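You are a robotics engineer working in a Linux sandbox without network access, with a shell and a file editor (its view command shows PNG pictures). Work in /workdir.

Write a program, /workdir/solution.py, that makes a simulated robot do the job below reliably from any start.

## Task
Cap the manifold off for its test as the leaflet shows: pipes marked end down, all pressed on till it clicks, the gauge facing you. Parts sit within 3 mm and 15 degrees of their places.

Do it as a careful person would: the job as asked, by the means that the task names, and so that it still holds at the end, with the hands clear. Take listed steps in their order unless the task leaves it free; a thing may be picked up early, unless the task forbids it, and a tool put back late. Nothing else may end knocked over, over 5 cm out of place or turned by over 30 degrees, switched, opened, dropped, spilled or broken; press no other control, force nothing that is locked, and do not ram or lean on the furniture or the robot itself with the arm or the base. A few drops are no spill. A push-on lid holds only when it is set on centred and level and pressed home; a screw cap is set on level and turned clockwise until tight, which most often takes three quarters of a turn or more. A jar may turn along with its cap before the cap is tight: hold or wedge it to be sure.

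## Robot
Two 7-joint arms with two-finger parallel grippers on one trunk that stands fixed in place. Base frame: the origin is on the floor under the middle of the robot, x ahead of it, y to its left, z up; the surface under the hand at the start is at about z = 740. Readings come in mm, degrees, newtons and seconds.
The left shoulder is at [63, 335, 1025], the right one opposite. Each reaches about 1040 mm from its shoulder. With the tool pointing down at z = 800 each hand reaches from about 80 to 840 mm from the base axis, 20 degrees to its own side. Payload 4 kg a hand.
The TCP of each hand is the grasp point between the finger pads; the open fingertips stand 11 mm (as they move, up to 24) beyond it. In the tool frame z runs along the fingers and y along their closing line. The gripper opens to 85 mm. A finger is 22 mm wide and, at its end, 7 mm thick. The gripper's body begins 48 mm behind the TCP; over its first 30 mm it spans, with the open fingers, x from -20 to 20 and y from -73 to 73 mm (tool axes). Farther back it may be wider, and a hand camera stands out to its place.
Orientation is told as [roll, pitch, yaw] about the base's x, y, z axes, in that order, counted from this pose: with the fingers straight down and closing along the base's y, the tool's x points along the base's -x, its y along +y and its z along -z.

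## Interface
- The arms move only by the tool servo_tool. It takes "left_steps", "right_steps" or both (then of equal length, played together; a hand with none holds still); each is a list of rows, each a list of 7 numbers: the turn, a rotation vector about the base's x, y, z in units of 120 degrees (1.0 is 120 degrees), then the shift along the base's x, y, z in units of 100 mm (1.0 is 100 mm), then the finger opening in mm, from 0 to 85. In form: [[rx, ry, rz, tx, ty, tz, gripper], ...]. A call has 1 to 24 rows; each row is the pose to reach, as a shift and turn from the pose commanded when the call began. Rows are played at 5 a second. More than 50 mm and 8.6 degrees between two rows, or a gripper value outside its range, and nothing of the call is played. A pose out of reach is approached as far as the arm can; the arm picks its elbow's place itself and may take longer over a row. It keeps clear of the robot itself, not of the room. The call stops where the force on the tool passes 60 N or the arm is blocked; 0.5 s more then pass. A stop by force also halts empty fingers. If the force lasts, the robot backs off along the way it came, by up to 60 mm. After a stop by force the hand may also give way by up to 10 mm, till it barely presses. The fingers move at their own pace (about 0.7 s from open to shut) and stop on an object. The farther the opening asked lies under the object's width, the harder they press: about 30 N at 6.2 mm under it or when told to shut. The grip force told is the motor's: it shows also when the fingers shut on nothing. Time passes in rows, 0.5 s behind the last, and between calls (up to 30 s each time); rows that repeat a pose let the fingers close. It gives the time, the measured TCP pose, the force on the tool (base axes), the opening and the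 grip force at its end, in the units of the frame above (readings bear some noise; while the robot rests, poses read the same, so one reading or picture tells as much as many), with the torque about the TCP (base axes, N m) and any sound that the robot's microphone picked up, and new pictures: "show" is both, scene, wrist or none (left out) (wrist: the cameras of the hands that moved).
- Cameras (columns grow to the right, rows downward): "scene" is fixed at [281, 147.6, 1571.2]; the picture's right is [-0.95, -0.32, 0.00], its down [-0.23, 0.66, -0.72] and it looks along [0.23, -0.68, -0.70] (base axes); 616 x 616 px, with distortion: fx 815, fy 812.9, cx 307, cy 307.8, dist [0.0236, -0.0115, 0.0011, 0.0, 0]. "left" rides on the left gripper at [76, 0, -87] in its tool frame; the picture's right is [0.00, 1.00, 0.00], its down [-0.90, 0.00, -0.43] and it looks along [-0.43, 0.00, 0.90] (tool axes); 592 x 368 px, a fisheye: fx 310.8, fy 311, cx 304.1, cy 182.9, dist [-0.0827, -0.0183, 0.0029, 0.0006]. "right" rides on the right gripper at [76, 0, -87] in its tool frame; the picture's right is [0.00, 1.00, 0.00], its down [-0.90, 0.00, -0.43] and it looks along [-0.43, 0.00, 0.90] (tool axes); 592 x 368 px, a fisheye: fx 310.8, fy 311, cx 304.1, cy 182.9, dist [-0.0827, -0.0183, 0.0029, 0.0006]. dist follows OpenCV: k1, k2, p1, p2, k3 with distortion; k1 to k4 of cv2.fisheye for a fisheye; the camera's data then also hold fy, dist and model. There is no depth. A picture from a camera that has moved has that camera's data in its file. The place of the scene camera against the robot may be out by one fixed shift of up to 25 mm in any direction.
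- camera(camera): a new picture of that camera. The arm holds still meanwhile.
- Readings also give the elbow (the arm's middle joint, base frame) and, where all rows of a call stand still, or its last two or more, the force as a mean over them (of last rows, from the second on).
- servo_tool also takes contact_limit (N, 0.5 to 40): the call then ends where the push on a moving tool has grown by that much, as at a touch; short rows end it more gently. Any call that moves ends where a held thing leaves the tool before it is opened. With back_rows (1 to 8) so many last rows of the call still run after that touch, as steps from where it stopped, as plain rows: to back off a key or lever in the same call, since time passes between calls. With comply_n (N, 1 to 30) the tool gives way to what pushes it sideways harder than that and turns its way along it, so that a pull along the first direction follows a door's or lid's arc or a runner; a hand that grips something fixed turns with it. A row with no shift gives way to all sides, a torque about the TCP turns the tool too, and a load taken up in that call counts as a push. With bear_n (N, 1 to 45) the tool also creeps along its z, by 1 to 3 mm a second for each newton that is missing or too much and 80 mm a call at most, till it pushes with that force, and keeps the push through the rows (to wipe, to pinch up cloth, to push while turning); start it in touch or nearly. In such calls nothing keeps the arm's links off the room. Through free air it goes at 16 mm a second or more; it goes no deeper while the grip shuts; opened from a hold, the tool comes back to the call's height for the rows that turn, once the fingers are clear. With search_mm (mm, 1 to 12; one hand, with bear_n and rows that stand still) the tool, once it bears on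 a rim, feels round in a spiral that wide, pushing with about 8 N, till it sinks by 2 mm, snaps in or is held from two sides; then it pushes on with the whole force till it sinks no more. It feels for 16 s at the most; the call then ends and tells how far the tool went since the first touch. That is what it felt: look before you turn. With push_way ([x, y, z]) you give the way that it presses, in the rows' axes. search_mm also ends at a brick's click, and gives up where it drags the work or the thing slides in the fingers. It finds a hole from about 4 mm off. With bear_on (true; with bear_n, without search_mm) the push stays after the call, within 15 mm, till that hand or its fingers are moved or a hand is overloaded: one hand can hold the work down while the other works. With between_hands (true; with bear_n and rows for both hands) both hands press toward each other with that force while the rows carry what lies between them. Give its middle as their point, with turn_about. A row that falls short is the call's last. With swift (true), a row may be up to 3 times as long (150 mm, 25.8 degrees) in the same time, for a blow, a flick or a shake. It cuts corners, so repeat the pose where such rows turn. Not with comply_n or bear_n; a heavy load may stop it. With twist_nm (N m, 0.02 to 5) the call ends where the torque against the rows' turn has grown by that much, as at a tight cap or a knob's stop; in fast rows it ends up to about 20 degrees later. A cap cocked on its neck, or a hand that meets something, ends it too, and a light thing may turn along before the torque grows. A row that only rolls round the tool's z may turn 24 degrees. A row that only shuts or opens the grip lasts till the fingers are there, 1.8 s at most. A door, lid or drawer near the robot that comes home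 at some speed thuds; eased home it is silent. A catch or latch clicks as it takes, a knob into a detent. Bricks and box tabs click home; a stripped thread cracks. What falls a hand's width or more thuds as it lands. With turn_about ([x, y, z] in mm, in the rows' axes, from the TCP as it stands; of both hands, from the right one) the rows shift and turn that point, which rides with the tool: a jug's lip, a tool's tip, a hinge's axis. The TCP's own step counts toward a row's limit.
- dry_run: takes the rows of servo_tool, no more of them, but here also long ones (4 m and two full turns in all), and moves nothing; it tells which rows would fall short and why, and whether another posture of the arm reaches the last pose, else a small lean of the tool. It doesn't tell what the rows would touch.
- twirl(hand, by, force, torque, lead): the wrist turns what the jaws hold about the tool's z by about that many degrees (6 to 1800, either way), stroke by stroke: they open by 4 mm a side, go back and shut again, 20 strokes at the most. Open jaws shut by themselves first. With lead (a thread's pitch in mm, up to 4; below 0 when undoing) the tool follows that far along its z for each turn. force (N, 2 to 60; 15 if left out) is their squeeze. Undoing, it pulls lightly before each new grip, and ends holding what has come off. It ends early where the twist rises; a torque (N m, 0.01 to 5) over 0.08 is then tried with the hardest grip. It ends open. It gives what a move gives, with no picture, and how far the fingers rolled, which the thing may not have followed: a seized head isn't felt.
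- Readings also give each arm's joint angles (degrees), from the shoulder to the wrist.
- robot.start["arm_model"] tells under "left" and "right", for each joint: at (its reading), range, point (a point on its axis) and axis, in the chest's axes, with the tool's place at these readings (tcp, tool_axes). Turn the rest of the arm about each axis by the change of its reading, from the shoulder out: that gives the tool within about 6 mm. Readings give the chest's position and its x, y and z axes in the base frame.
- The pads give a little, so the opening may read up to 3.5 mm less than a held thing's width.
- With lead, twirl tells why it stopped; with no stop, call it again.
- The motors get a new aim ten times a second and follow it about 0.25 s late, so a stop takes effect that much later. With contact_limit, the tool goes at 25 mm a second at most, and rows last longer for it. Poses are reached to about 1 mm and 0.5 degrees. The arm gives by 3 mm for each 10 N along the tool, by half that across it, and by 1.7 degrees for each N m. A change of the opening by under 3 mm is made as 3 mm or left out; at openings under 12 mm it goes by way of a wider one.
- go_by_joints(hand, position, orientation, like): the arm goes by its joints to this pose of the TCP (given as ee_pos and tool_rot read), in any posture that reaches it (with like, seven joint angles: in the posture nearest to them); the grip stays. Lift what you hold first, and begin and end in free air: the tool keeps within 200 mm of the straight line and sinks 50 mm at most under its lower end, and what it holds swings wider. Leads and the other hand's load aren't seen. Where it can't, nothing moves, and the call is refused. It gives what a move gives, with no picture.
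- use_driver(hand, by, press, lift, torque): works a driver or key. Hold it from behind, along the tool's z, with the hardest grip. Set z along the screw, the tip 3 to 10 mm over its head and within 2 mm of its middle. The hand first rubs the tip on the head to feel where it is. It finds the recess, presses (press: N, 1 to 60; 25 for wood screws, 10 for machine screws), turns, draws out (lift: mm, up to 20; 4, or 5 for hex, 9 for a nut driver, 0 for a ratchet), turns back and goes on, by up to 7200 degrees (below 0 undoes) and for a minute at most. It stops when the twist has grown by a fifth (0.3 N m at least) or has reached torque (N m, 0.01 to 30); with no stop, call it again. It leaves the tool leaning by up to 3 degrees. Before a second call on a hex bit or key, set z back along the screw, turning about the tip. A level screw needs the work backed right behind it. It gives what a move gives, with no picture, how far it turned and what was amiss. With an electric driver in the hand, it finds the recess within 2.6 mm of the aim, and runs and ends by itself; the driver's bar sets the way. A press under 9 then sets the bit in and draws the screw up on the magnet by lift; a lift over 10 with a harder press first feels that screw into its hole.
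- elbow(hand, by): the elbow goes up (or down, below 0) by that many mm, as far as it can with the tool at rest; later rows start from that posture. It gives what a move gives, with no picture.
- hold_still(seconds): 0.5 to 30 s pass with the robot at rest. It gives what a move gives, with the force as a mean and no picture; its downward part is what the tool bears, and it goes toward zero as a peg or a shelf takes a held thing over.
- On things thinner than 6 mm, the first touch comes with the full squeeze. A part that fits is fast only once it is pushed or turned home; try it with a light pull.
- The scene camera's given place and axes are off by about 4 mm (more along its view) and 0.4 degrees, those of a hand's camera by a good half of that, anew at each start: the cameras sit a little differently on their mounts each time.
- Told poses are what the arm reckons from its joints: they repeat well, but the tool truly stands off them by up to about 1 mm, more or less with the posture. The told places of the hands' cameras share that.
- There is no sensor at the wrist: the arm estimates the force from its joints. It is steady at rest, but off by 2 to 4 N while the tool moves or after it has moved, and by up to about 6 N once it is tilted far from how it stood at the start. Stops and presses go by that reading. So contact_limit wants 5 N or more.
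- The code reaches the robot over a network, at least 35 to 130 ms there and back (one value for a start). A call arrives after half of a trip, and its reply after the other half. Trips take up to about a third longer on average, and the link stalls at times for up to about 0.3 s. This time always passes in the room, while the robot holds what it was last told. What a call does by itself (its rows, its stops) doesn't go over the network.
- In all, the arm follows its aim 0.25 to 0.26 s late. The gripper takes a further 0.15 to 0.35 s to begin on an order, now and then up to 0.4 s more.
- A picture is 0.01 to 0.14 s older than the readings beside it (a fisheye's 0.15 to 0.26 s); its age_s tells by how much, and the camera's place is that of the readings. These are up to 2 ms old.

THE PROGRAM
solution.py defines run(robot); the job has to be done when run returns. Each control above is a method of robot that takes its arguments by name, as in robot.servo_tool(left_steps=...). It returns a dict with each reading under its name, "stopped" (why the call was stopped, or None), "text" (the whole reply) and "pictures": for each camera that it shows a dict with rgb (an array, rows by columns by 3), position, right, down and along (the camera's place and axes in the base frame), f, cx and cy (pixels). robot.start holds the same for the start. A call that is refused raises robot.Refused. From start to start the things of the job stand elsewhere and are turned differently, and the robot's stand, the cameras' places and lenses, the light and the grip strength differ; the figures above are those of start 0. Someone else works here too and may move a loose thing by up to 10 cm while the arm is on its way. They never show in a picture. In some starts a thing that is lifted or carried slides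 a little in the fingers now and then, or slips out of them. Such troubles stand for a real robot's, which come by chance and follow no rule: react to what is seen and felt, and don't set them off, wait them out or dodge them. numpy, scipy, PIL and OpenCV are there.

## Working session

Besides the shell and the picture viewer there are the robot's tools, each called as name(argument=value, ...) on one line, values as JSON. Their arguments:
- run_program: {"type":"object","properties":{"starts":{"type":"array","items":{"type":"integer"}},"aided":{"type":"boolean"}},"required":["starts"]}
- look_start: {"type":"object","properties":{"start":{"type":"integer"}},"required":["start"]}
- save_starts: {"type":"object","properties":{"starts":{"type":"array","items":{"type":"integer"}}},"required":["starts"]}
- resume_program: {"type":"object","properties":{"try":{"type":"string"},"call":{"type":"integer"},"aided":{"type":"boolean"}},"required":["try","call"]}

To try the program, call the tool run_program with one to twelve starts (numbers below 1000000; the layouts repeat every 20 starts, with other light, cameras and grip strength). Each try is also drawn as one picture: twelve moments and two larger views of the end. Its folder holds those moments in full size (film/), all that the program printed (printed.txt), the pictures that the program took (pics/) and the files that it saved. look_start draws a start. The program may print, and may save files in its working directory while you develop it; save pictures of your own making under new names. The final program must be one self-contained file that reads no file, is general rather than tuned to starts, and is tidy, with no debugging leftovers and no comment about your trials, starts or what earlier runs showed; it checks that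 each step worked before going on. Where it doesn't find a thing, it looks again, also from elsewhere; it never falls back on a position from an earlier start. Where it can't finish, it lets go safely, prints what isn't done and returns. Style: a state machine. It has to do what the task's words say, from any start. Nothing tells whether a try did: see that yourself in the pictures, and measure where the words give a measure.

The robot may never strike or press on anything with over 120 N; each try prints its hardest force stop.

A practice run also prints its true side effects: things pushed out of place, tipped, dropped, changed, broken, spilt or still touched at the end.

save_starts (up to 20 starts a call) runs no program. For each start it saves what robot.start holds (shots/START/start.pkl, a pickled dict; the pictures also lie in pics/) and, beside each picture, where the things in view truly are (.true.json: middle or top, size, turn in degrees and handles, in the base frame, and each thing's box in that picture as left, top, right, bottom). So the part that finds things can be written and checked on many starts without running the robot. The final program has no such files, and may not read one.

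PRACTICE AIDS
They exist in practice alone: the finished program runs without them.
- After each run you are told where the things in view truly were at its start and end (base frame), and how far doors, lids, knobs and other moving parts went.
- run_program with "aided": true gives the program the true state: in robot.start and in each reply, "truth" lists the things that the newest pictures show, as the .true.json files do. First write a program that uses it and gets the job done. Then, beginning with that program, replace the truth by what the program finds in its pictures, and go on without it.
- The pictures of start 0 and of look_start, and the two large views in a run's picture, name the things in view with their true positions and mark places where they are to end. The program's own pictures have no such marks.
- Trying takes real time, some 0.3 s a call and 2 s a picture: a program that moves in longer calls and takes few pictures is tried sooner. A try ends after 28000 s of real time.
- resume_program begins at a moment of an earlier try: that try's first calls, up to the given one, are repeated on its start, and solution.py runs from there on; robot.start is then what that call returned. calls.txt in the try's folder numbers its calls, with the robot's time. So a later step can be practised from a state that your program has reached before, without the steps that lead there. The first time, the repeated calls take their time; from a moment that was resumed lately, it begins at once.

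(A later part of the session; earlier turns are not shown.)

```bash
cd /workdir; cat src/f_arm.py src/g_plan.py
```

```text
# ------------------------------------------------------------------------------------ arm

DOWN = turn(Y, 180)  # the tool with its fingers straight down
CAMERA = np.array([76, 0, -87])  # in the tool's frame
SHOULDER = np.array([60, -335, 1025])
UPPER_ARM, FOREARM, HAND = 421, 314, 310
REACH = 731  # from the shoulder to the wrist
BRISK, LADEN, CAREFUL, CREEP = 40, 28, 16, 4  # mm a row
PICTURE = dict(rest=3, show="wrist")  # ends a move with a picture, taken at rest


class Slipped(Exception):
    """The part has left the fingers."""


class Blocked(Exception):
    """The arm has met something, or has not got where it was sent."""


def tool_pose(position, angles=(0, 0, 0)):
    return pose(position, Rotation.from_euler("xyz", angles, degrees=True).as_rotvec(degrees=True)) @ DOWN


def angles_of(tool):
    """The tool's lean, as a turn about x and y, and its yaw within the span that the wrist can turn through."""
    hand = tool @ DOWN
    axis = np.cross(Z, hand[:3, 2])
    swing = axis * lean(hand) / (length(axis) + 1e-12)
    return np.array([*swing[:2], (heading((pose(turn=-swing) @ hand)[:3, 0]) + 70) % 360 - 70])


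def along(waypoints, pace):
    """Evenly spaced poses through the waypoints, from the first to the last."""
    values = np.array([(*point[:3, 3], *angles_of(point)) for point in waypoints])
    changes = np.diff(values, axis=0)
    turning = np.hypot(changes[:, 3], changes[:, 4]) + np.abs(changes[:, 5])
    passed = np.cumsum([0, *np.maximum(np.linalg.norm(changes[:, :3], axis=1) / pace, turning / 8) + 1e-6])
    marks = np.linspace(0, passed[-1], 1 + int(np.ceil(passed[-1])))
    rows = np.array([np.interp(marks, passed, each) for each in values.T]).T
    return [pose(row[:3], (*row[3:5], 0)) @ turn(Z, row[5]) @ DOWN for row in rows]


def viewpoint(point, height, slant=8, yaw=0):
    """The tool's pose from which the camera, so high above a point, sees it at this slant."""
    yaw = max(yaw, heading(point - SHOULDER) - 5)
    tool = tool_pose((0, 0, 0), (0, 0, yaw))
    eye = point + apply(turn(Z, yaw), (-height * np.tan(np.radians(slant)), 0, height))
    return placed(tool, eye - apply(tool, CAMERA))


def within_reach(tool):
    """Whether the arm gets to this pose with its elbow up, and its wrist neither straight nor at an end."""
    wrist = apply(tool, (0, 0, -HAND)) - SHOULDER
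    span, bearing = length(wrist), heading(wrist)
    if not 260 < span < REACH:
        return False
    droop = np.arccos((span ** 2 + FOREARM ** 2 - UPPER_ARM ** 2) / (2 * span * FOREARM)) - np.arcsin(wrist[2] / span)
    forearm = turn(Z, bearing) @ turn(Y, 90 + np.degrees(droop))
    swivel, bend, twist = Rotation.from_matrix((forearm.T @ tool)[:3, :3]).as_euler("ZYZ", degrees=True)
    yaw = angles_of(tool)[2] - bearing
    twist = yaw - (twist + yaw + 180) % 360 + 180
    least_bend, least_twist = (12, -20) if lean(tool @ DOWN) < 20 else (28, 8)
    return abs(swivel) < 100 and least_bend < bend < 110 and least_twist < twist < 348


def drawn_in(tool):
    """The pose, moved level towards the shoulder as far as it takes to be in easy reach."""
    wrist = apply(tool, (0, 0, -HAND)) - SHOULDER
    excess = 1 - np.sqrt((REACH - 7) ** 2 - wrist[2] ** 2) / length(wrist[:2])
    return shift(*-max(excess, 0) * wrist[:2]) @ tool


class Arm:
    """The right arm: its measured pose (tool), the pose last asked of it (aim), and its moves."""

    def __init__(self, robot):
        self.robot = robot
        self.grip = 85  # the opening asked for
        self.clicks = 0  # catches heard to take, less those heard to let go
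        self.read(robot.start)
        self.aim = self.tool

    def read(self, reply):
        self.reply = reply
        self.tool = tool_pose(reply["right_ee_pos"], reply["right_tool_rot"])
        self.opening = reply["right_gripper_width"]

    def row(self, goal):
        return [*turn_between(self.aim, goal) / 120, *(goal - self.aim)[:3, 3] / 100, self.grip]

    def servo(self, poses, **options):
        """Plays one call's rows, and tells whether a touch that was asked for ended them."""
        self.read(self.robot.servo_tool(right_steps=[self.row(each) for each in poses], **options))
        goal, tool = poses[-1], self.tool
        position = np.where(np.abs(goal - tool)[:3, 3] < 1.6, goal[:3, 3], tool[:3, 3])
        self.aim = placed(goal if length(turn_between(goal, tool)) < 1.2 else tool, position)
        heard = " ".join(re.findall(r"heard: (.*)", self.reply["text"]))
        self.clicks += heard.count("snap") - heard.count("pop")
        stopped = self.reply["stopped"]
        if stopped and "left the tool" in stopped:
            raise Slipped()
        if stopped and not {"contact_limit", "bear_n"} & set(options):
            raise Blocked(stopped)
        if "out of reach" in self.reply["text"]:
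            raise Blocked("out of reach")
        return bool(stopped)

    def follow(self, legs, pace=BRISK, rest=0, **options):
        """Goes along each leg, a list of waypoints, in turn, and rests at the end for so many rows."""
        poses = [self.aim]
        for leg in legs:
            poses += along([poses[-1], *leg], pace)[1:]
        poses = poses[1:] + poses[-1:] * rest
        while len(poses) > 22:
            if self.servo(poses[:19], **{key: options[key] for key in options if key != "show"}):
                return True
            poses = along([self.aim, poses[19]], 1.2 * pace)[1:] + poses[20:]
        return self.servo(poses, **options)

    def move(self, goal, pace=BRISK, **options):
        return self.follow([[goal]], pace, **options)

    def touch(self, goal, force=8):
        """Creeps to the goal, and tells whether something was met on the way."""
        return self.move(goal, CREEP, contact_limit=force)

    def settle(self, goal):
        """Goes to the goal as exactly as the arm can."""
        for _ in range(2):
            if is_near(self.tool, goal, 1, 0.7):
                return
            self.move(goal, CAREFUL, rest=3)
        if not is_near(self.tool, goal, 2.5, 3):
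            raise Blocked("the pose was not reached")

    def bear(self, force, rows, **options):
        self.servo([self.aim] * rows, bear_n=force, **options)

        self.grip = opening
        self.servo([self.aim] * 2)

    def can_follow(self, legs):
        poses = [self.aim]
        for leg in legs:
            way = along([poses[-1], *leg], BRISK)
            poses += [way[index] for index in np.unique(np.linspace(1, len(way) - 1, 24 // len(legs)).astype(int))]
        return "fall short" not in self.robot.dry_run(right_steps=[self.row(each) for each in poses[1:]])["text"]

    def make_room(self, goal):
        """Draws the left hand aside if the right one is to come near it."""
        lack = goal[1, 3] + 180 - self.reply["left_ee_pos"][1]
        if lack > 0:
            steps = np.linspace(0, min(lack + 150, 500), 14)[1:]
            self.read(self.robot.servo_tool(left_steps=[[0, 0, 0, 0, step / 100, 0, 85] for step in steps]))


# ------------------------------------------------------------------------------- planning

@dataclass(frozen=True)
class Fitting:
    """How a kind of part is held and seated."""
    width: float  # between the fingers
    tips: float  # the height of the fingertips in the part's frame
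    home: float  # the height of its middle in the manifold's frame, once it is on
    depth: float  # how far it goes in or on
    short: float  # how far short of home the fingers let it go
    clicks: int  # as it goes home


FITTINGS = {"handle": Fitting(14, -7, 71.5, 9.5, 1, 1), "pipe": Fitting(15, 0, 98.7, 22, 3, 1),
            "liner": Fitting(15, 3, 131, 21.8, 10, 0), "stop end": Fitting(26, -11, 133.5, 23.5, 3, 1),
            "gauge": Fitting(49, -6, 98, 21.5, 3, 1)}

# Where else a part can be held: the closing line, the width along it and the point between the pads.
HOLDS = {"handle": [(Y, 14, (0, 0, 0)), (X, 41, (0, 0, 3)), (Z, 20, (0, 0, 0)), (Y, 6, (16, 0, 3)),
                    (X, 41, (0, 2, 0))],
         "pipe": [(X, 15, (0, 0, along)) for along in (0, 18, -18, 36, -36)],
         "liner": [(X, 11, (0, 0, -4)), (X, 15, (0, 0, 10)), (Z, 23, (0, 0, 0))],
         "stop end": [(X, 26, (0, 0, 0)), (Z, 29, (0, 0, 0))],
         "gauge": [(Y, 49, DIAL), (X, 24, DIAL), ((Y + Z) / 2 ** 0.5, 49, DIAL), ((Y - Z) / 2 ** 0.5, 49, DIAL),
                   (Y, 15, (0, 0, -24)), (X, 15, (0, 0, -24))]}


@dataclass
class Grasp:
    tool: np.ndarray
    frame: np.ndarray  # the part's, turned as its symmetry allows
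    width: float
    opening: int  # on the way to and from the part

    @property
    def in_hand(self):
        return inverse(self.tool) @ self.frame

    def backed(self, by):
        return self.tool @ shift(z=-by)


def twins(part):
    """The frames that leave a part looking the same."""
    step = 15 if part.kind in ROUND else 180 if part.kind == "handle" else 360
    return [part.frame @ turn(Z, angle) for angle in range(0, 360, step)]


def hand_at(grasp):
    """Points on the hand at a grasp, both open and closed."""
    return apply(grasp.tool, np.vstack([hand_points(grasp.opening), hand_points(round(grasp.width))]))


def room_for(world, part, grasp):
    """How near the open hand comes to other things on its way down to a grasp; below 0 if there is no way."""
    if not (within_reach(grasp.tool) and within_reach(grasp.backed(42))):
        return -1
    points = hand_at(grasp)
    between_pads = apply(grasp.tool, finger_pieces(0)[0])
    if (points[:, 2] - world.ground(points)).min() < 1 or world.clearances(between_pads, part).min() < -2:
        return -1
    room = np.inf
    for back, up in ((0, 0), (10, 0), (20, 0), (30, 0), (42, 0), (42, 25), (42, 50), (42, 80)):
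        points = apply(shift(z=up) @ grasp.backed(back), hand_points(grasp.opening))
        room = min(room, world.clearances(points, part).min())
        if room < 0:
            break
    return room


def fits_round(part, grasp):
    """Whether the hand meets the part nowhere but where it is to hold it."""
    points = np.vstack([apply(grasp.backed(back), hand_points(round(grasp.width) + 2)) for back in (0, 3)])
    return part.distances(points, 1).min() > 0


def with_free_tips(world, part, grasps):
    """The grasps whose fingertips are in nothing: a quick first sifting."""
    tips = np.vstack([apply(grasp.tool, tip_points(grasp.opening)) for grasp in grasps])
    free = (world.clearances(tips, part) > 0) & (tips[:, 2] > world.ground(tips))
    return [grasp for grasp, each in zip(grasps, free.reshape(len(grasps), -1)) if each.all()]


def fitting_grasps(world, part):
    """The clear grasps from straight above with which an upright part can be fitted."""
    fitting = FITTINGS[part.kind]
    hold = shift(z=fitting.tips + fingertip(fitting.width)) @ DOWN
    frames = sorted(twins(part), key=lambda frame: abs(angles_of(frame @ hold)[2])) if lean(part.frame) < 8 else []
    for spare, room in ((16, 3), (8, 2)):
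        for frame in frames:
            grasp = Grasp(frame @ hold, frame, fitting.width, fitting.width + spare)
            if room_for(world, part, grasp) > room:
                yield grasp


def any_grasps(part):
    """Grasps of a part however it lies, the deep, the steep and the central ones first."""
    rated = {}
    for frame, (rank, (axis, width, point)), side in product(twins(part), enumerate(HOLDS[part.kind]), (1, -1)):
        closing, middle = side * frame[:3, :3] @ axis, apply(frame, point)
        key = (*closing.round(2), *middle.round())
        if abs(closing[2]) > 0.72 or key in rated:
            continue
        steep = tool_pose(middle, (np.degrees(np.arcsin(closing[2])), 0, heading(closing) - 90))
        base = rank / 2 + 6 * abs(closing[2]) + abs(heading(closing) - 90) / 200
        rated[key] = [(base + abs(tilt) / 20 + 12 / depth + aside ** 2 / 16 + 12 / spare,
                       Grasp(steep @ turn(Y, tilt) @ shift(aside, 0, depth - fingertip(width)), frame, width, width + spare))
                      for tilt, depth, aside, spare in product(range(-60, 61, 15), (12, 8, 5, 2), (0, 4, -4, 8, -8), (12, 6))]
    return [grasp for _, grasp in sorted(chain(*rated.values()), key=lambda pair: pair[0])]


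def free_spots(world, part):
    """Places on the bench in front of the manifold, the roomy and near ones first."""
    spots = apply(world.manifold.frame, list(product(range(-230, -90, 26), range(-240, 180, 30), [0])))
    detours = np.linalg.norm(spots - apply(world.manifold.frame, (-130, -30, 0)), axis=1)
    return spots[np.argsort(detours / 10 - world.clearances(spots + 15 * Z, part, 75))[:12]]


def awkwardness(frame):
    """How hard a lying part is to right: the hand leans best across the line from the shoulder."""
    outward = turn(Z, heading(frame[:3, 3] - SHOULDER))[:3, 0]
    return np.abs(outward @ frame[:3, :3]) @ (0, 1, 2)


def placements(world, part, grasp, rest, drop, spots):
    """The clear ways to set a held part down on one of the spots, resting like this or at most so far above."""
    def holding(frame):
        return Grasp(frame @ inverse(grasp.in_hand), frame, grasp.width, grasp.opening)

    low = holding(placed(rest, -Z * part.bottom(placed(rest, 0))))
    lift = max(1.5 - hand_at(low)[:, 2].min(), 0) if lean(low.tool @ DOWN) < 65 else np.inf
    for spot in spots if lift <= drop else []:
        frames = [shift(*spot + lift * Z) @ turn(Z, angle) @ low.frame for angle in range(0, 360, 10)]
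        for place in map(holding, sorted(frames, key=awkwardness)):
            if room_for(world, part, place) > 8:
                yield place


def rests_by_merit(part):
    """How to set a part down, and from how high at most. One that is upside down goes on its side first."""
    rests = [headings[0] for headings in rests_of(part.kind)]
    return [(rest, 3.5 if lean(rest) < 1 else 8) for rest in rests if lean(rest) < 135]


def righting_grasps(world, part):
    """The clear grasps after which a part can be set down in the open, those that right it first."""
    grasps, spots = with_free_tips(world, part, any_grasps(part)), free_spots(world, part)

    @lru_cache(maxsize=None)
    def room(index):
        return room_for(world, part, grasps[index]) if fits_round(part, grasps[index]) else -1

    for (rest, drop), least in product(rests_by_merit(part), (4, 1.5)):
        for index, grasp in enumerate(grasps):
            leads_there = (rest @ inverse(grasp.in_hand))[2, 2] < -0.42
            if leads_there and room(index) > least and any(placements(world, part, grasp, rest, drop, spots[:4])):
                yield grasp
    for least in (3, 1.5, 0):
        yield from (grasp for index, grasp in enumerate(grasps) if room(index) > least)


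def route(world, start, goal, points):
    """Legs that take the points (in the tool's frame) up, across as low as is safe, and down."""
    poses = along([start, goal], 15)
    for _ in range(2):  # rising shortens the reach, and drawing in changes what lies below
        heights = np.array([each[2, 3] for each in poses])
        heights += np.maximum(world.headroom([apply(each, points) for each in poses]), 0)
        for _ in range(len(poses) ** 2):  # pulled taut
            heights[1:-1] = np.maximum(heights[1:-1], (heights[:-2] + heights[2:]) / 2)
        poses = [drawn_in(placed(each, (*each[:2, 3], height))) for each, height in zip(poses, heights)]
    return [poses[:1], poses[1:], [goal]]
```

```bash
cd /workdir; cat src/a_geometry.py src/b_solids.py src/c_models.py
```

```text
"""Caps a manifold off for its pressure test, as its leaflet shows.

The right hand fits the valve handles, pipes, liners, stop ends and the gauge, in that order.
Everything is found with the hand's camera, by laying simple solid models over its pictures.
The job is a state machine (class Job). Units are mm, degrees and newtons; poses are 4 x 4.
"""
import re
from dataclasses import dataclass
from functools import cached_property, lru_cache
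from itertools import chain, count, islice, product

import cv2
import numpy as np
from scipy.ndimage import map_coordinates
from scipy.optimize import least_squares
from scipy.spatial.transform import Rotation

# ---------------------------------------------------------------------------------- poses

X, Y, Z = np.eye(3)


def pose(position=(0, 0, 0), turn=(0, 0, 0)):
    """The pose with this position and rotation vector."""
    result = np.eye(4)
    result[:3, :3] = cv2.Rodrigues(np.radians(np.asarray(turn, float)))[0]
    result[:3, 3] = position
    return result


def shift(x=0, y=0, z=0):
    return pose((x, y, z))


def turn(axis, angle):
    return pose(turn=axis * angle)


def placed(frame, position):
    """The same orientation at another position."""
    result = frame.copy()
    result[:3, 3] = position
    return result


def apply(frame, points):
    return np.asarray(points, float) @ frame[:3, :3].T + frame[:3, 3]


def inverse(frame):
    return np.linalg.inv(frame)


def turn_between(start, end):
    """The rotation vector, in base axes, that leads from one orientation to another."""
    return Rotation.from_matrix(end[:3, :3] @ start[:3, :3].T).as_rotvec(degrees=True)


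def is_near(one, other, distance, angle):
    return length((one - other)[:3, 3]) < distance and length(turn_between(one, other)) < angle


def apart(one, other):
    """The level distance between two poses."""
    return length((one - other)[:2, 3])


def heading(vector):
    return np.degrees(np.arctan2(vector[1], vector[0]))


def lean(frame):
    """The angle between a frame's z axis and straight up."""
    return np.degrees(np.arccos(np.clip(frame[2, 2], -1, 1)))


def length(vector):
    return float(np.linalg.norm(vector))


def ramp(value, low, high):
    return np.clip((value - low) / (high - low), 0, 1)


# --------------------------------------------------------------------------------- shapes

class Solid:
    """A box, or a cylinder about one of its axes, that shows one look in a picture.

    A flat solid is one that things stand on or in, and that hides nothing.
    A shaded one shows its look only while its part lies on its side.
    """

    def __init__(self, look, centre, size, axis=None, flat=False, shaded=False):
        self.look, self.axis, self.flat, self.shaded = look, axis, flat, shaded
        self.centre, self.half = np.array(centre, float), np.array(size, float) / 2
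        if axis is None:
            unit = np.array([(x, y, z) for x in (-1, 0, 1) for y in (-1, 0, 1) for z in (-1, 1)])
        else:
            angles = np.linspace(0, 2 * np.pi, 20, endpoint=False)
            unit = np.array([(end, np.cos(a), np.sin(a)) for end in (-1, 1) for a in angles])
            unit = np.roll(unit, axis, axis=1)
        self.corners = self.centre + unit * self.half

    def distance(self, points):
        """The signed distance of each point from the surface."""
        offset = np.abs(points - self.centre)
        if self.axis is None:
            outside = offset - self.half
        else:
            along, one, other = np.roll([0, 1, 2], -self.axis)
            radial = np.hypot(offset[:, one], offset[:, other]) - self.half[one]
            outside = np.column_stack([offset[:, along] - self.half[along], radial])
        return np.linalg.norm(np.maximum(outside, 0), axis=1) + np.minimum(outside.max(1), 0)


def rod(look, diameter, start, end, axis=2, at=(0, 0, 0)):
    """A cylinder that runs from start to end along an axis, through the point at."""
    centre, size = list(at), [diameter] * 3
    centre[axis], size[axis] = (start + end) / 2, abs(end - start)
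    return Solid(look, centre, size, axis)


def socket(at=(0, 0, 0)):
    """The mouth of a push-fit socket; at is the middle of its top."""
    top = at[2]
    return [rod("brass", 26, top - 14, top - 2, at=at), rod("collar", 22, top - 2, top, at=at),
            rod("brass", 15.4, top - 0.9, top - 0.9, at=at)]


OUTLET_COLOURS = ("red", "yellow", "green", "blue")  # from the gauge's port on, as in the leaflet
OUTLETS = [(50, y, 78.5) for y in (56, 1, -54, -109)]  # the manifold's frame lies on the bench,
SPINDLES = [(0, y, 71) for _, y, _ in OUTLETS]         # under its bar, with y along it
PORT = (0, 112, 77.5)
MOUTHS = np.array(OUTLETS + [PORT], float)
DIAL = (0, 0, 17)  # in the gauge's frame


def manifold_solids():
    bar = (0, 0, 42)
    joints = (-128, -82, -27, 28, 84, 128)
    solids = [rod("brass", 30, start, end, axis=1, at=bar) for start, end in zip(joints, joints[1:])]
    solids += [Solid("plate", (20.5, -2.5, 3), (110, 319, 6), flat=True),
               Solid("steel", (-25, -6, 3), (10, 66, 6), flat=True),  # the lettering
               rod("brass", 26, 42, 64, at=PORT), *socket(PORT)]
    for end in (-1, 1):
        solids += [rod("brass", 37, 128 * end, 143 * end, axis=1, at=bar),
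                   Solid("steel", (0, 83 * end, 20), (26, 12, 32)), rod("steel", 35, 76 * end, 90 * end, axis=1, at=bar)]
    for outlet, spindle in zip(OUTLETS, SPINDLES):
        solids += [*socket(outlet), rod("brass", 26, 30, 64.5, at=outlet),
                   rod("brass", 20, 12, 38, axis=0, at=(0, outlet[1], 42)),
                   rod("brass", 20, 55, 61, at=spindle), rod("brass", 9, 61, 71, at=spindle)]
    return solids


def solids_of(kind, colour):
    """A thing's shape. A part's frame lies in its middle, with z up when it stands upright."""
    if kind == "handle":
        return [Solid(colour, (0, 0, -0.25), (13.6, 13.6, 19.5)), Solid(colour, (0, 0, 3), (41, 6.2, 12))]
    if kind == "pipe":
        return [rod(colour, 15, -42.5, 42.5)]
    if kind == "liner":
        return [rod("white", 15, 10, 11.5), Solid("white", (0, 0, -0.75), (11, 11, 21.5), axis=2, shaded=True),
                rod("white", 11, -11.4, -11.4), rod("hole", 7, 11.5, 11.5), rod("hole", 7, -11.5, -11.5)]
    if kind == "stop end":
        return [rod("brass", 26, -12, 12.5), rod("brass", 22, 12.5, 14.5),
                rod("black", 22, -14.5, -12), rod(None, 15, -14.5, -14.5)]
    if kind == "gauge":  # it faces along -x
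        return [rod("black", 49, -7, 12, axis=0, at=DIAL), rod(None, 50, -12, -7, axis=0, at=DIAL),
                rod("light", 43, -12, -12, axis=0, at=DIAL), rod("brass", 15, -42, -8)]
    if kind == "manifold":
        return manifold_solids()
    if kind == "socket":
        return socket()
    if kind == "rack":
        return [Solid("wood", (0, 0, 7), (200, 88, 14), flat=True)]
    if kind == "block":
        return [Solid("wood", (0, 0, 10), (40, 40, 20), flat=True)]
    raise ValueError(kind)


def rests_of(kind):
    """The ways a thing can lie still, upright first, each at all the headings that differ."""
    def headings(tilt, span, step):
        return [turn(Z, angle) @ tilt for angle in np.arange(-span / 2, span / 2, step)]

    upright, inverted, lying = np.eye(4), turn(X, 180), turn(X, 90)
    if kind == "handle":
        return [headings(upright, 180, 15), headings(inverted, 180, 15), headings(lying, 360, 15)]
    if kind == "pipe":
        return [[upright], headings(lying, 180, 10)]
    if kind in ("liner", "stop end"):
        tilt = 85 if kind == "liner" else 90
        return [[upright], [inverted], headings(turn(X, tilt), 180, 15), headings(turn(X, -tilt), 180, 15)]
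    if kind == "gauge":
        return [headings(tilt, 360, 15) for tilt in (upright, turn(Y, 90), turn(Y, -90), turn(X, 73), turn(X, -73))]
    return [headings(upright, 360 if kind == "manifold" else 180, 10)]


def attitudes_of(kind):
    """Orientations, about 30 degrees apart, among which is one near any that a part can have."""
    tilts = [turn(Z, way) @ turn(Y, tilt) for tilt in range(0, 91 if kind == "pipe" else 181, 30)
             for way in np.arange(0, 360, 30 / max(np.sin(np.radians(tilt)), 0.01))]
    return [tilt @ turn(Z, angle) for tilt in tilts for angle in range(0, {"handle": 180, "gauge": 360}.get(kind, 1), 30)]


class Body:
    """A thing in the room: its shape, and its frame if it is known where it is."""

    def __init__(self, kind, colour=None, frame=None):
        self.kind, self.colour, self.frame = kind, colour, frame
        self.solids = solids_of(kind, colour)
        self.corners = np.vstack([solid.corners for solid in self.solids])
        self.low, self.high = self.corners.min(0), self.corners.max(0)
        self.core = np.outer(np.linspace(-1, 1, 5), Z) * max(self.high[2] - 12, 0)  # points up its middle
        self.radius = np.linalg.norm(self.corners, axis=1).max()

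    def __str__(self):
        return f"{self.colour} {self.kind}" if self.colour else self.kind

    @property
    def position(self):
        return self.frame[:3, 3]

    def bottom(self, frame):
        return apply(frame, self.corners)[:, 2].min()

    def top(self, frame):
        return apply(frame, self.corners)[:, 2].max()

    def distances(self, points, limit):
        """The distance of each point from this body, up to a limit."""
        local = apply(inverse(self.frame), points)
        near = ((local > self.low - limit) & (local < self.high + limit)).all(1)
        result = np.full(len(points), float(limit))
        if near.any():
            result[near] = np.min([solid.distance(local[near]) for solid in self.solids], axis=0).clip(max=limit)
        return result


def loft(*sections):
    """Points all over a shape given by its cross-sections (z, x from, x to, y from, y to)."""
    points = []
    for first, second in zip(sections, sections[1:]):
        spacing = 4 if first[0] > -30 else 10
        for z, x0, x1, y0, y1 in np.linspace(first, second, 2 + int(abs(first[0] - second[0]) / spacing)):
            xs, ys = (np.linspace(a, b, 2 + int(abs(b - a) / spacing)) for a, b in ((x0, x1), (y0, y1)))
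            points += [(x, y, z) for x in xs for y in (y0, y1)] + [(x, y, z) for x in (x0, x1) for y in ys]
    return np.array(points)


def fingertip(opening):
    """How far the fingertips stand beyond the tool's point."""
    return np.interp(opening, (0, 30, 50, 70, 85), (24, 23.5, 21, 16.5, 11))


@lru_cache(maxsize=None)
def finger_pieces(opening):
    """The fingers at this opening as convex clouds of points, in the tool's frame."""
    tip, inner = fingertip(opening), opening / 2
    pad = loft((tip, -11, 11, inner, inner + 7), (tip - 36, -11, 11, inner, inner + 9))
    link = loft((tip - 36, -14, 14, inner + 3, inner + 12), (tip - 51, -15, 15, inner + 3, inner + 31),
                (-70, -20, 20, 8, min(73, inner + 55)), (-90, -20, 20, 8, 66))
    return [piece * (1, side, 1) for piece in (pad, link) for side in (1, -1)]


PALM = loft((-48, -20, 20, -20, 20), (-78, -22, 22, -30, 30), (-84, -36, 36, -36, 36),
            (-150, -40, 40, -40, 40), (-300, -44, 44, -44, 44))
ATTACHMENTS = np.vstack([loft((-72, 70, 85, -20, 20), (-90, 40, 102, -20, 20), (-118, 40, 95, -20, 20)),
                         loft((-125, 40, 90, -30, 30), (-190, 40, 90, -30, 30)),
                         loft((-74, -62, -36, -20, 20), (-128, -62, -36, -20, 20))])


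@lru_cache(maxsize=None)
def tip_points(opening):
    return np.array(list(product((-11, 0, 11), (-opening / 2 - 7, opening / 2 + 7), fingertip(opening) - np.array((0, 16)))))


@lru_cache(maxsize=None)
def hand_points(opening):
    return np.vstack([*finger_pieces(opening), PALM, ATTACHMENTS])
```

```bash
cd /workdir; cat src/d_vision.py
```

```text
# --------------------------------------------------------------------------------- vision

# A colour's hue, the spread of that, and how much tint it needs where it is dark.
HUES = {"red": (3, 17, 0.35), "yellow": (52, 11, 0.5), "green": (130, 52, 0.15), "blue": (222, 38, 0.25),
        "brass": (42, 30, 0.7), "wood": (30, 10, 0.7)}
CONFUSED = {"brass": ("yellow", "wood"), "yellow": ("brass",), "wood": ("brass",), "black": ("plate",),
            "white": ("light", "steel")}
PLAIN = {"collar": "brass", "plate": "brass", "steel": "brass", "light": "black", "hole": "white"}  # only not that


def alike(look, other):
    return look not in PLAIN and (look == other or other in CONFUSED.get(look, ()))


def colour_balance(rgb):
    """The colour cast and the brightness of the grey bench, which fills most of a picture."""
    pixels = rgb[(rgb.mean(2) > 45) & (rgb.max(2) < 245)].astype(float)
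    grey = pixels.mean(1, keepdims=True)
    return np.median(pixels / grey, axis=0), np.median(grey)


def fill(canvas, spots, value=1):
    hull = cv2.convexHull((np.clip(spots, -8000, 8000) * 16).astype(np.int32))
    cv2.fillConvexPoly(canvas, hull, value, shift=4)


def grown(mask, by):
    return cv2.dilate(mask.astype(np.uint8), np.ones((2 * int(by) + 1,) * 2, np.uint8)) > 0


class Picture:
    """A picture of the hand's fisheye camera, and what its pixels look like.

    mount is the camera's true pose in the frame of its told pose.
    """

    def __init__(self, data, tool, opening, balance, mount):
        axes = Rotation.from_matrix(np.array([data["right"], data["down"], data["along"]]).T)
        self.told = pose(data["position"], axes.as_rotvec(degrees=True))
        self.camera = self.told @ mount
        self.focal = np.array([data["f"], data["fy"]])
        self.centre = np.array([data["cx"], data["cy"]])
        self.distortion = np.array([*data["dist"][::-1], 1.0])
        cast, self.brightness = balance
        self.rgb = (data["rgb"] / cast).astype(np.float32)
        self.glare = data["rgb"][..., :2].min(2) > 240
        self.looks = {}
        rows, columns = np.indices(self.rgb.shape[:2])
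        lens = np.hypot(columns - self.centre[0], rows - self.centre[1]) < 0.48 * self.rgb.shape[1]
        fingers = np.zeros(lens.shape, np.uint8)
        for piece in finger_pieces(round(opening)):
            fill(fingers, self.project(apply(tool, piece[piece[:, 2] > -72])))
        self.usable = (lens & ~grown(fingers, 6)).astype(np.float32)

    @property
    def eye(self):
        return self.camera[:3, 3]

    def project(self, points):
        local = apply(inverse(self.camera), points)
        radius = np.hypot(local[..., 0], local[..., 1]) + 1e-9
        angle = np.minimum(np.arctan2(radius, local[..., 2]), 1.4)
        bent = angle * np.polyval(self.distortion, angle ** 2)
        return local[..., :2] * (bent / radius)[..., None] * self.focal + self.centre

    def ray(self, pixel):
        offset = (np.asarray(pixel) - self.centre) / self.focal
        angle = bent = length(offset) + 1e-9
        for _ in range(15):
            angle = bent / np.polyval(self.distortion, angle ** 2)
        return self.camera[:3, :3] @ [*(offset / bent * np.sin(angle)), np.cos(angle)]

    def point_at(self, ray, height):
        return self.eye + ray * (height - self.eye[2]) / min(ray[2], -1e-3)

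    def shows(self, point):
        column, row = self.project(point).round().astype(int)
        return 0 <= row < self.usable.shape[0] and 0 <= column < self.usable.shape[1] and self.usable[row, column] > 0

    def overlooks(self, point):
        """Whether the point is in view, near and well below the camera."""
        towards = point - self.eye
        return self.shows(point) and -towards[2] > 0.65 * length(towards) and length(towards) < 420

    def look(self, name):
        """For each pixel, from 0 to 1, how well it agrees with this look."""
        if name not in self.looks:
            self.looks[name] = self.classify(name).astype(np.float32)
        return self.looks[name]

    def classify(self, name):
        high, low = self.rgb.max(2), self.rgb.min(2)
        if name in HUES:
            middle, spread, need = HUES[name]
            hue = cv2.cvtColor(self.rgb, cv2.COLOR_RGB2HSV)[..., 0]
            tint = (high - low) / ((1 - need) * high + need * self.brightness)
            match = ramp(np.abs((hue - middle + 180) % 360 - 180), 1.3 * spread, 0.7 * spread) * ramp(tint, 0.08, 0.5)
            return np.maximum(match, 0.6 * self.glare) if name == "brass" else match
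        if name == "black":
            return ramp(high / self.brightness, 0.55, 0.2)
        if name == "white":
            return self.bright_specks() * ramp(low / (high + 1), 0.55, 0.75)
        return 1 - self.look(PLAIN[name])

    @cached_property
    def greys(self):
        """The picture in grey, and the same without anything bright that is nowhere longer than a liner."""
        grey = np.clip(cv2.GaussianBlur(self.rgb.min(2), (0, 0), 0.7), 0, 255).astype(np.uint8)
        half = int(17 * self.focal[0] / (self.eye[2] - BENCH))
        around = np.zeros(grey.shape, np.float32)
        for angle in np.radians(np.arange(0, 180, 15)):
            end = np.round(half * np.array([np.cos(angle), np.sin(angle)])).astype(int)
            line = cv2.line(np.zeros((2 * half + 1,) * 2, np.uint8), (half - end).tolist(), (half + end).tolist(), 1)
            around = np.maximum(around, cv2.morphologyEx(grey, cv2.MORPH_OPEN, line))
        return grey, around, cv2.dilate(grey, np.ones((half // 2 | 1,) * 2, np.uint8))

    def bright_specks(self):
        grey, around, peak = self.greys
        return ramp((grey - around) / np.maximum(np.maximum(peak, self.brightness) - around, 0.25 * around), 0.1, 0.7)

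    def legible(self, look):
        """For each pixel, how well this look can be made out there. White can't be, on the bench's sheen."""
        return ramp(self.greys[1] / self.brightness, 1.45, 1.15) if look == "white" else np.ones_like(self.usable)

    def patches(self, body, others, height):
        """The patches that have the body's look and size and belong to no known thing, with a ray to each."""
        for look in sorted({solid.look for solid in body.solids if solid is body.solids[0] or solid.look in HUES}):
            known = np.zeros(self.usable.shape, np.uint8)
            for other in others:
                for solid in other.solids:
                    if alike(look, solid.look):
                        fill(known, self.project(apply(other.frame, solid.corners)))
            unexplained = (self.look(look) * self.usable > 0.62) & (self.legible(look) > 0.3) & ~grown(known, 3)
            number, labels, stats, middles = cv2.connectedComponentsWithStats(unexplained.astype(np.uint8))
            for label in range(1, number):
                pixels, ray = stats[label, cv2.CC_STAT_AREA], self.ray(middles[label])
                area = pixels * (length(self.point_at(ray, height) - self.eye) / self.focal[0]) ** 2
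                if pixels > 15 and ray[2] < -0.55 and 0.06 < area / body.radius ** 2 < 7:
                    yield labels == label, ray

    def evidence(self, body, others, height, points):
        """For each point, from 0 to 1, how much it is covered by such patches."""
        cover = np.any([0 * self.usable, *(patch for patch, _ in self.patches(body, others, height))], axis=0)
        cover = cv2.GaussianBlur(cover.astype(np.float32), (0, 0), 4)
        return map_coordinates(cover, self.project(points).T[::-1], order=0)


class Window:
    """The surroundings of a body in a picture, seen anew as by a pinhole camera aimed at it.

    Each pixel holds, for each look of the body, what is gained by covering it with that look.
    Pixels that other things hide count for nothing, and nothing is gained where the look is
    to be expected anyway. What lies below floor is hidden in a holder.
    """

    def __init__(self, picture, body, frame, others, pixel=0.3, margin=10, floor=-np.inf):
        self.picture, self.body, self.pixel, self.floor = picture, body, pixel, floor
        corners = apply(frame, body.corners)
        ahead = corners.mean(0) - picture.eye
        self.range = length(ahead)
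        across = np.cross(picture.camera[:3, 1], ahead)
        axes = np.column_stack([across, np.cross(ahead, across), ahead])
        self.axes = axes / np.linalg.norm(axes, axis=0)
        self.focal, self.origin = self.range / pixel, np.zeros(2)
        spots = self.project(corners)
        self.origin = spots.min(0) - margin / pixel
        self.size = tuple(np.minimum(np.ptp(spots, axis=0) + 2 * margin / pixel, 900).astype(int)[::-1])
        grid = np.indices(self.size)[::-1].transpose(1, 2, 0)
        self.source = picture.project(picture.eye + self.ray(grid)).astype(np.float32)
        self.looks = sorted({solid.look for solid in body.solids} - {None})
        self.main = self.looks.index(body.solids[0].look)
        hidden, *expected = self.masks(others, apply(frame, body.core))
        legible = float(self.sample(picture.legible(self.looks[self.main])).mean())
        self.visible = legible * self.sample(picture.usable) * ~hidden
        self.telling = [self.visible * ~mask for mask in expected]
        self.matches = [self.sample(picture.look(look)) for look in self.looks]
        self.gains = [(2 * match - 2 if look in PLAIN else np.minimum(2 * match - 1, ~mask)) * self.visible
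                      for look, match, mask in zip(self.looks, self.matches, expected)]

    def sample(self, image):
        return cv2.remap(image, self.source, None, cv2.INTER_LINEAR)

    def project(self, points):
        local = (points - self.picture.eye) @ self.axes
        return self.focal * local[..., :2] / np.maximum(local[..., 2:], 20) - self.origin

    def ray(self, spots):
        return np.append((spots + self.origin) / self.focal, np.ones_like(spots[..., :1]), -1) @ self.axes.T

    def masks(self, others, core):
        """Where other things stand before the body's core, and where they show each of its looks."""
        masks = np.zeros((1 + len(self.looks), *self.size), np.uint8)
        nearer = core + (self.picture.eye - core) / self.range
        for other in others:
            points = apply(inverse(other.frame), [*core, *nearer])
            for solid in other.solids:
                distances, stepped = solid.distance(points).reshape(2, -1)
                hides = not solid.flat and (stepped < np.maximum(distances, 0)).any()
                spots = self.project(apply(other.frame, solid.corners))
                for mask, applies in zip(masks, [hides, *(alike(look, solid.look) for look in self.looks)]):
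                    if applies:
                        fill(mask, spots)
        return [grown(mask, 2 / self.pixel) for mask in masks]

    def draw(self, frame):
        """The body at this pose: each pixel holds its look's number, counted from 1."""
        canvas = np.zeros(self.size, np.uint8)
        eye = (self.picture.eye - frame[:3, 3]) @ frame[:3, :3]
        for solid in sorted(self.body.solids, key=lambda solid: (not solid.flat, -length(solid.centre - eye))):
            corners = apply(frame, solid.corners)
            corners[:, 2] = np.maximum(corners[:, 2], self.floor)
            shows = solid.look and not (solid.shaded and abs(frame[2, 2]) > 0.8)
            fill(canvas, self.project(corners), self.looks.index(solid.look) + 1 if shows else 255)
        return canvas

    def score(self, frame):
        canvas = self.draw(frame)
        return sum(float(gain[canvas == number].sum()) for number, gain in enumerate(self.gains, 1))

    def border(self, canvas):
        return grown(canvas, 4 / self.pixel) & ~grown(canvas, 1.5 / self.pixel)

    def chart(self, frame):
        """How well the body stands out when shifted across the window, and the spot that the chart starts at."""
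        canvas = self.draw(frame)
        if not canvas.any():
            return np.zeros((1, 1), np.float32), self.project(frame[:3, 3])
        stencils = np.array([canvas == number + 1 for number in range(len(self.looks))], np.float32)
        border = self.border(canvas)
        stencils[self.main] -= 0.5 * border
        left, top, width, height = cv2.boundingRect((canvas + border).astype(np.uint8))
        scores = sum(cv2.matchTemplate(gain, stencil[top:top + height, left:left + width], cv2.TM_CCORR)
                     for gain, stencil in zip(self.gains, stencils))
        return scores - 0.5 * border.sum(), self.project(frame[:3, 3]) - (left, top)

    def slide(self, frame):
        """The pose at the same height and orientation that stands out best, and its score."""
        scores, start = self.chart(frame)
        _, score, _, best = cv2.minMaxLoc(scores)
        return placed(frame, self.picture.point_at(self.ray(start + best), frame[2, 3])), score

    def scores_at(self, frame, points):
        """How well the body, in this orientation, stands out at each of the points."""
        scores, start = self.chart(frame)
        return map_coordinates(scores, (self.project(points) - start).T[::-1], order=1, cval=-1e6)

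    def tally(self, frame):
        """For each look, the pixels drawn, telling, in view and matching; then the same round the body."""
        canvas = self.draw(frame)
        rows = []
        for index, (look, match) in enumerate(zip(self.looks, self.matches)):
            region = canvas == index + 1
            layers = (region, self.telling[index], self.visible, match * self.visible)
            rows.append([layer[region].sum() for layer in layers])
        border = self.border(canvas) * self.telling[self.main]
        return np.array(rows + [[border.sum()] * 3 + [(border * self.matches[self.main]).sum()]])


@dataclass
class Agreement:
    seen: float
    match: float
    spill: float

    @property
    def quality(self):
        return self.match - self.spill if self.seen > 0.5 else 0

    @property
    def is_credible(self):
        """Whether it will do for a part that may lie half hidden."""
        return self.seen > 0.25 and self.match > max(0.45, 0.3 + 3 * self.spill)


def agreement(windows, frame):
    """The shares of the body that can be made out and that match, and of its border that look like it."""
    tally = sum((window.tally(frame) for window in windows), np.zeros((1, 4)))
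    drawn, telling, visible, matched = tally[:-1].T
    large = visible > 0.1 * visible.sum()
    if not large.any():
        return Agreement(0, 0, 1)
    return Agreement(telling.sum() / drawn.sum(), (matched[large] / visible[large]).min(),
                     (tally[-1, 3] + 1) / (tally[-1, 2] + 1))


SHIFTS, TURNS = np.eye(6)[:3], 2 * np.eye(6)[3:]
ON_BENCH, ANY_WAY = [SHIFTS[0], SHIFTS[1], TURNS[2]], [*SHIFTS, *TURNS]


def refine(windows, frame, ways, step=2.0):
    """Moves a pose along the given ways (shift, turn) till the body covers its looks best."""
    ways = np.array(ways, float)

    def moved(amounts):
        change = amounts @ ways
        return placed(pose(turn=change[3:]) @ frame, frame[:3, 3] + change[:3])

    def total(amounts):
        return sum(window.score(moved(amounts)) for window in windows)

    amounts = np.zeros(len(ways))
    best = total(amounts)
    for _ in range(60):
        before = amounts
        for change in np.eye(len(ways)) * step:
            for trial in (amounts + change, amounts - change):
                score = total(trial)
                if score > best:
                    best, amounts = score, trial
                    break
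        if amounts is before:
            step /= 2
            if step < windows[0].pixel / 3:
                break
    return moved(amounts), best


def marked_end(pictures, frame):
    """Which end of a pipe has the dark ring: 1 for its frame's top, -1 for its bottom, 0 if unclear."""
    def ring_depth(picture, height):
        angles = np.radians(heading(apply(inverse(frame), picture.eye)) + np.arange(-40, 41, 10))
        points = apply(frame, [[(7.5 * np.cos(a), 7.5 * np.sin(a), height + along) for a in angles]
                               for along in np.arange(-8, 8.1, 0.5)])
        if not (picture.shows(points[0, 4]) and picture.shows(points[-1, 4])):
            return 0
        spots = picture.project(points).astype(np.float32)
        profile = cv2.remap(picture.rgb.max(2), spots, None, cv2.INTER_LINEAR).mean(1)
        return 1 - profile[8:-8].min() / max(min(profile[:4].mean(), profile[-4:].mean()), 1)

    top, bottom = (max(ring_depth(picture, height) for picture in pictures) for height in (19, -19))
    return np.sign(top - bottom) if abs(top - bottom) > 0.12 else 0


def calibrate(pictures, manifold):
    """The camera's mount and the manifold's frame that best explain the sockets in the pictures."""
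    mouth, sightings = Body("socket"), []
    for picture in pictures:
        for place in MOUTHS:
            frame = manifold @ shift(*place)
            if picture.overlooks(frame[:3, 3]):
                frame, _ = Window(picture, mouth, frame, [], 0.5, 8).slide(frame)
                window = Window(picture, mouth, frame, [], 0.25, 4)
                frame, _ = refine([window], frame, SHIFTS[:2], step=1)
                found = agreement([window], frame)
                if found.seen > 0.95 and found.match > 0.5:
                    sightings.append((picture.told, place, apply(inverse(picture.camera), frame[:3, 3])))

    def unpack(values):
        return pose(values[:3], values[3:6]), manifold @ pose(values[6:9], Z * values[9])

    def misses(values):
        mount, frame = unpack(values)
        rows = []
        for told, place, seen in sightings:
            expected = apply(inverse(told @ mount) @ frame, place)
            rows.append(seen * length(expected) / length(seen) - expected)
        return np.array(rows)

    def weighed(values):
        return np.concatenate([misses(values).ravel() / 0.25, values[:3] / 2, values[3:6] / 0.25, values[8:9] / 0.15])

    if len(sightings) < 2 * len(pictures):
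        return None
    values = least_squares(weighed, np.zeros(10), loss="soft_l1").x
    return unpack(values) if np.median(np.linalg.norm(misses(values), axis=1)) < 0.8 else None
```

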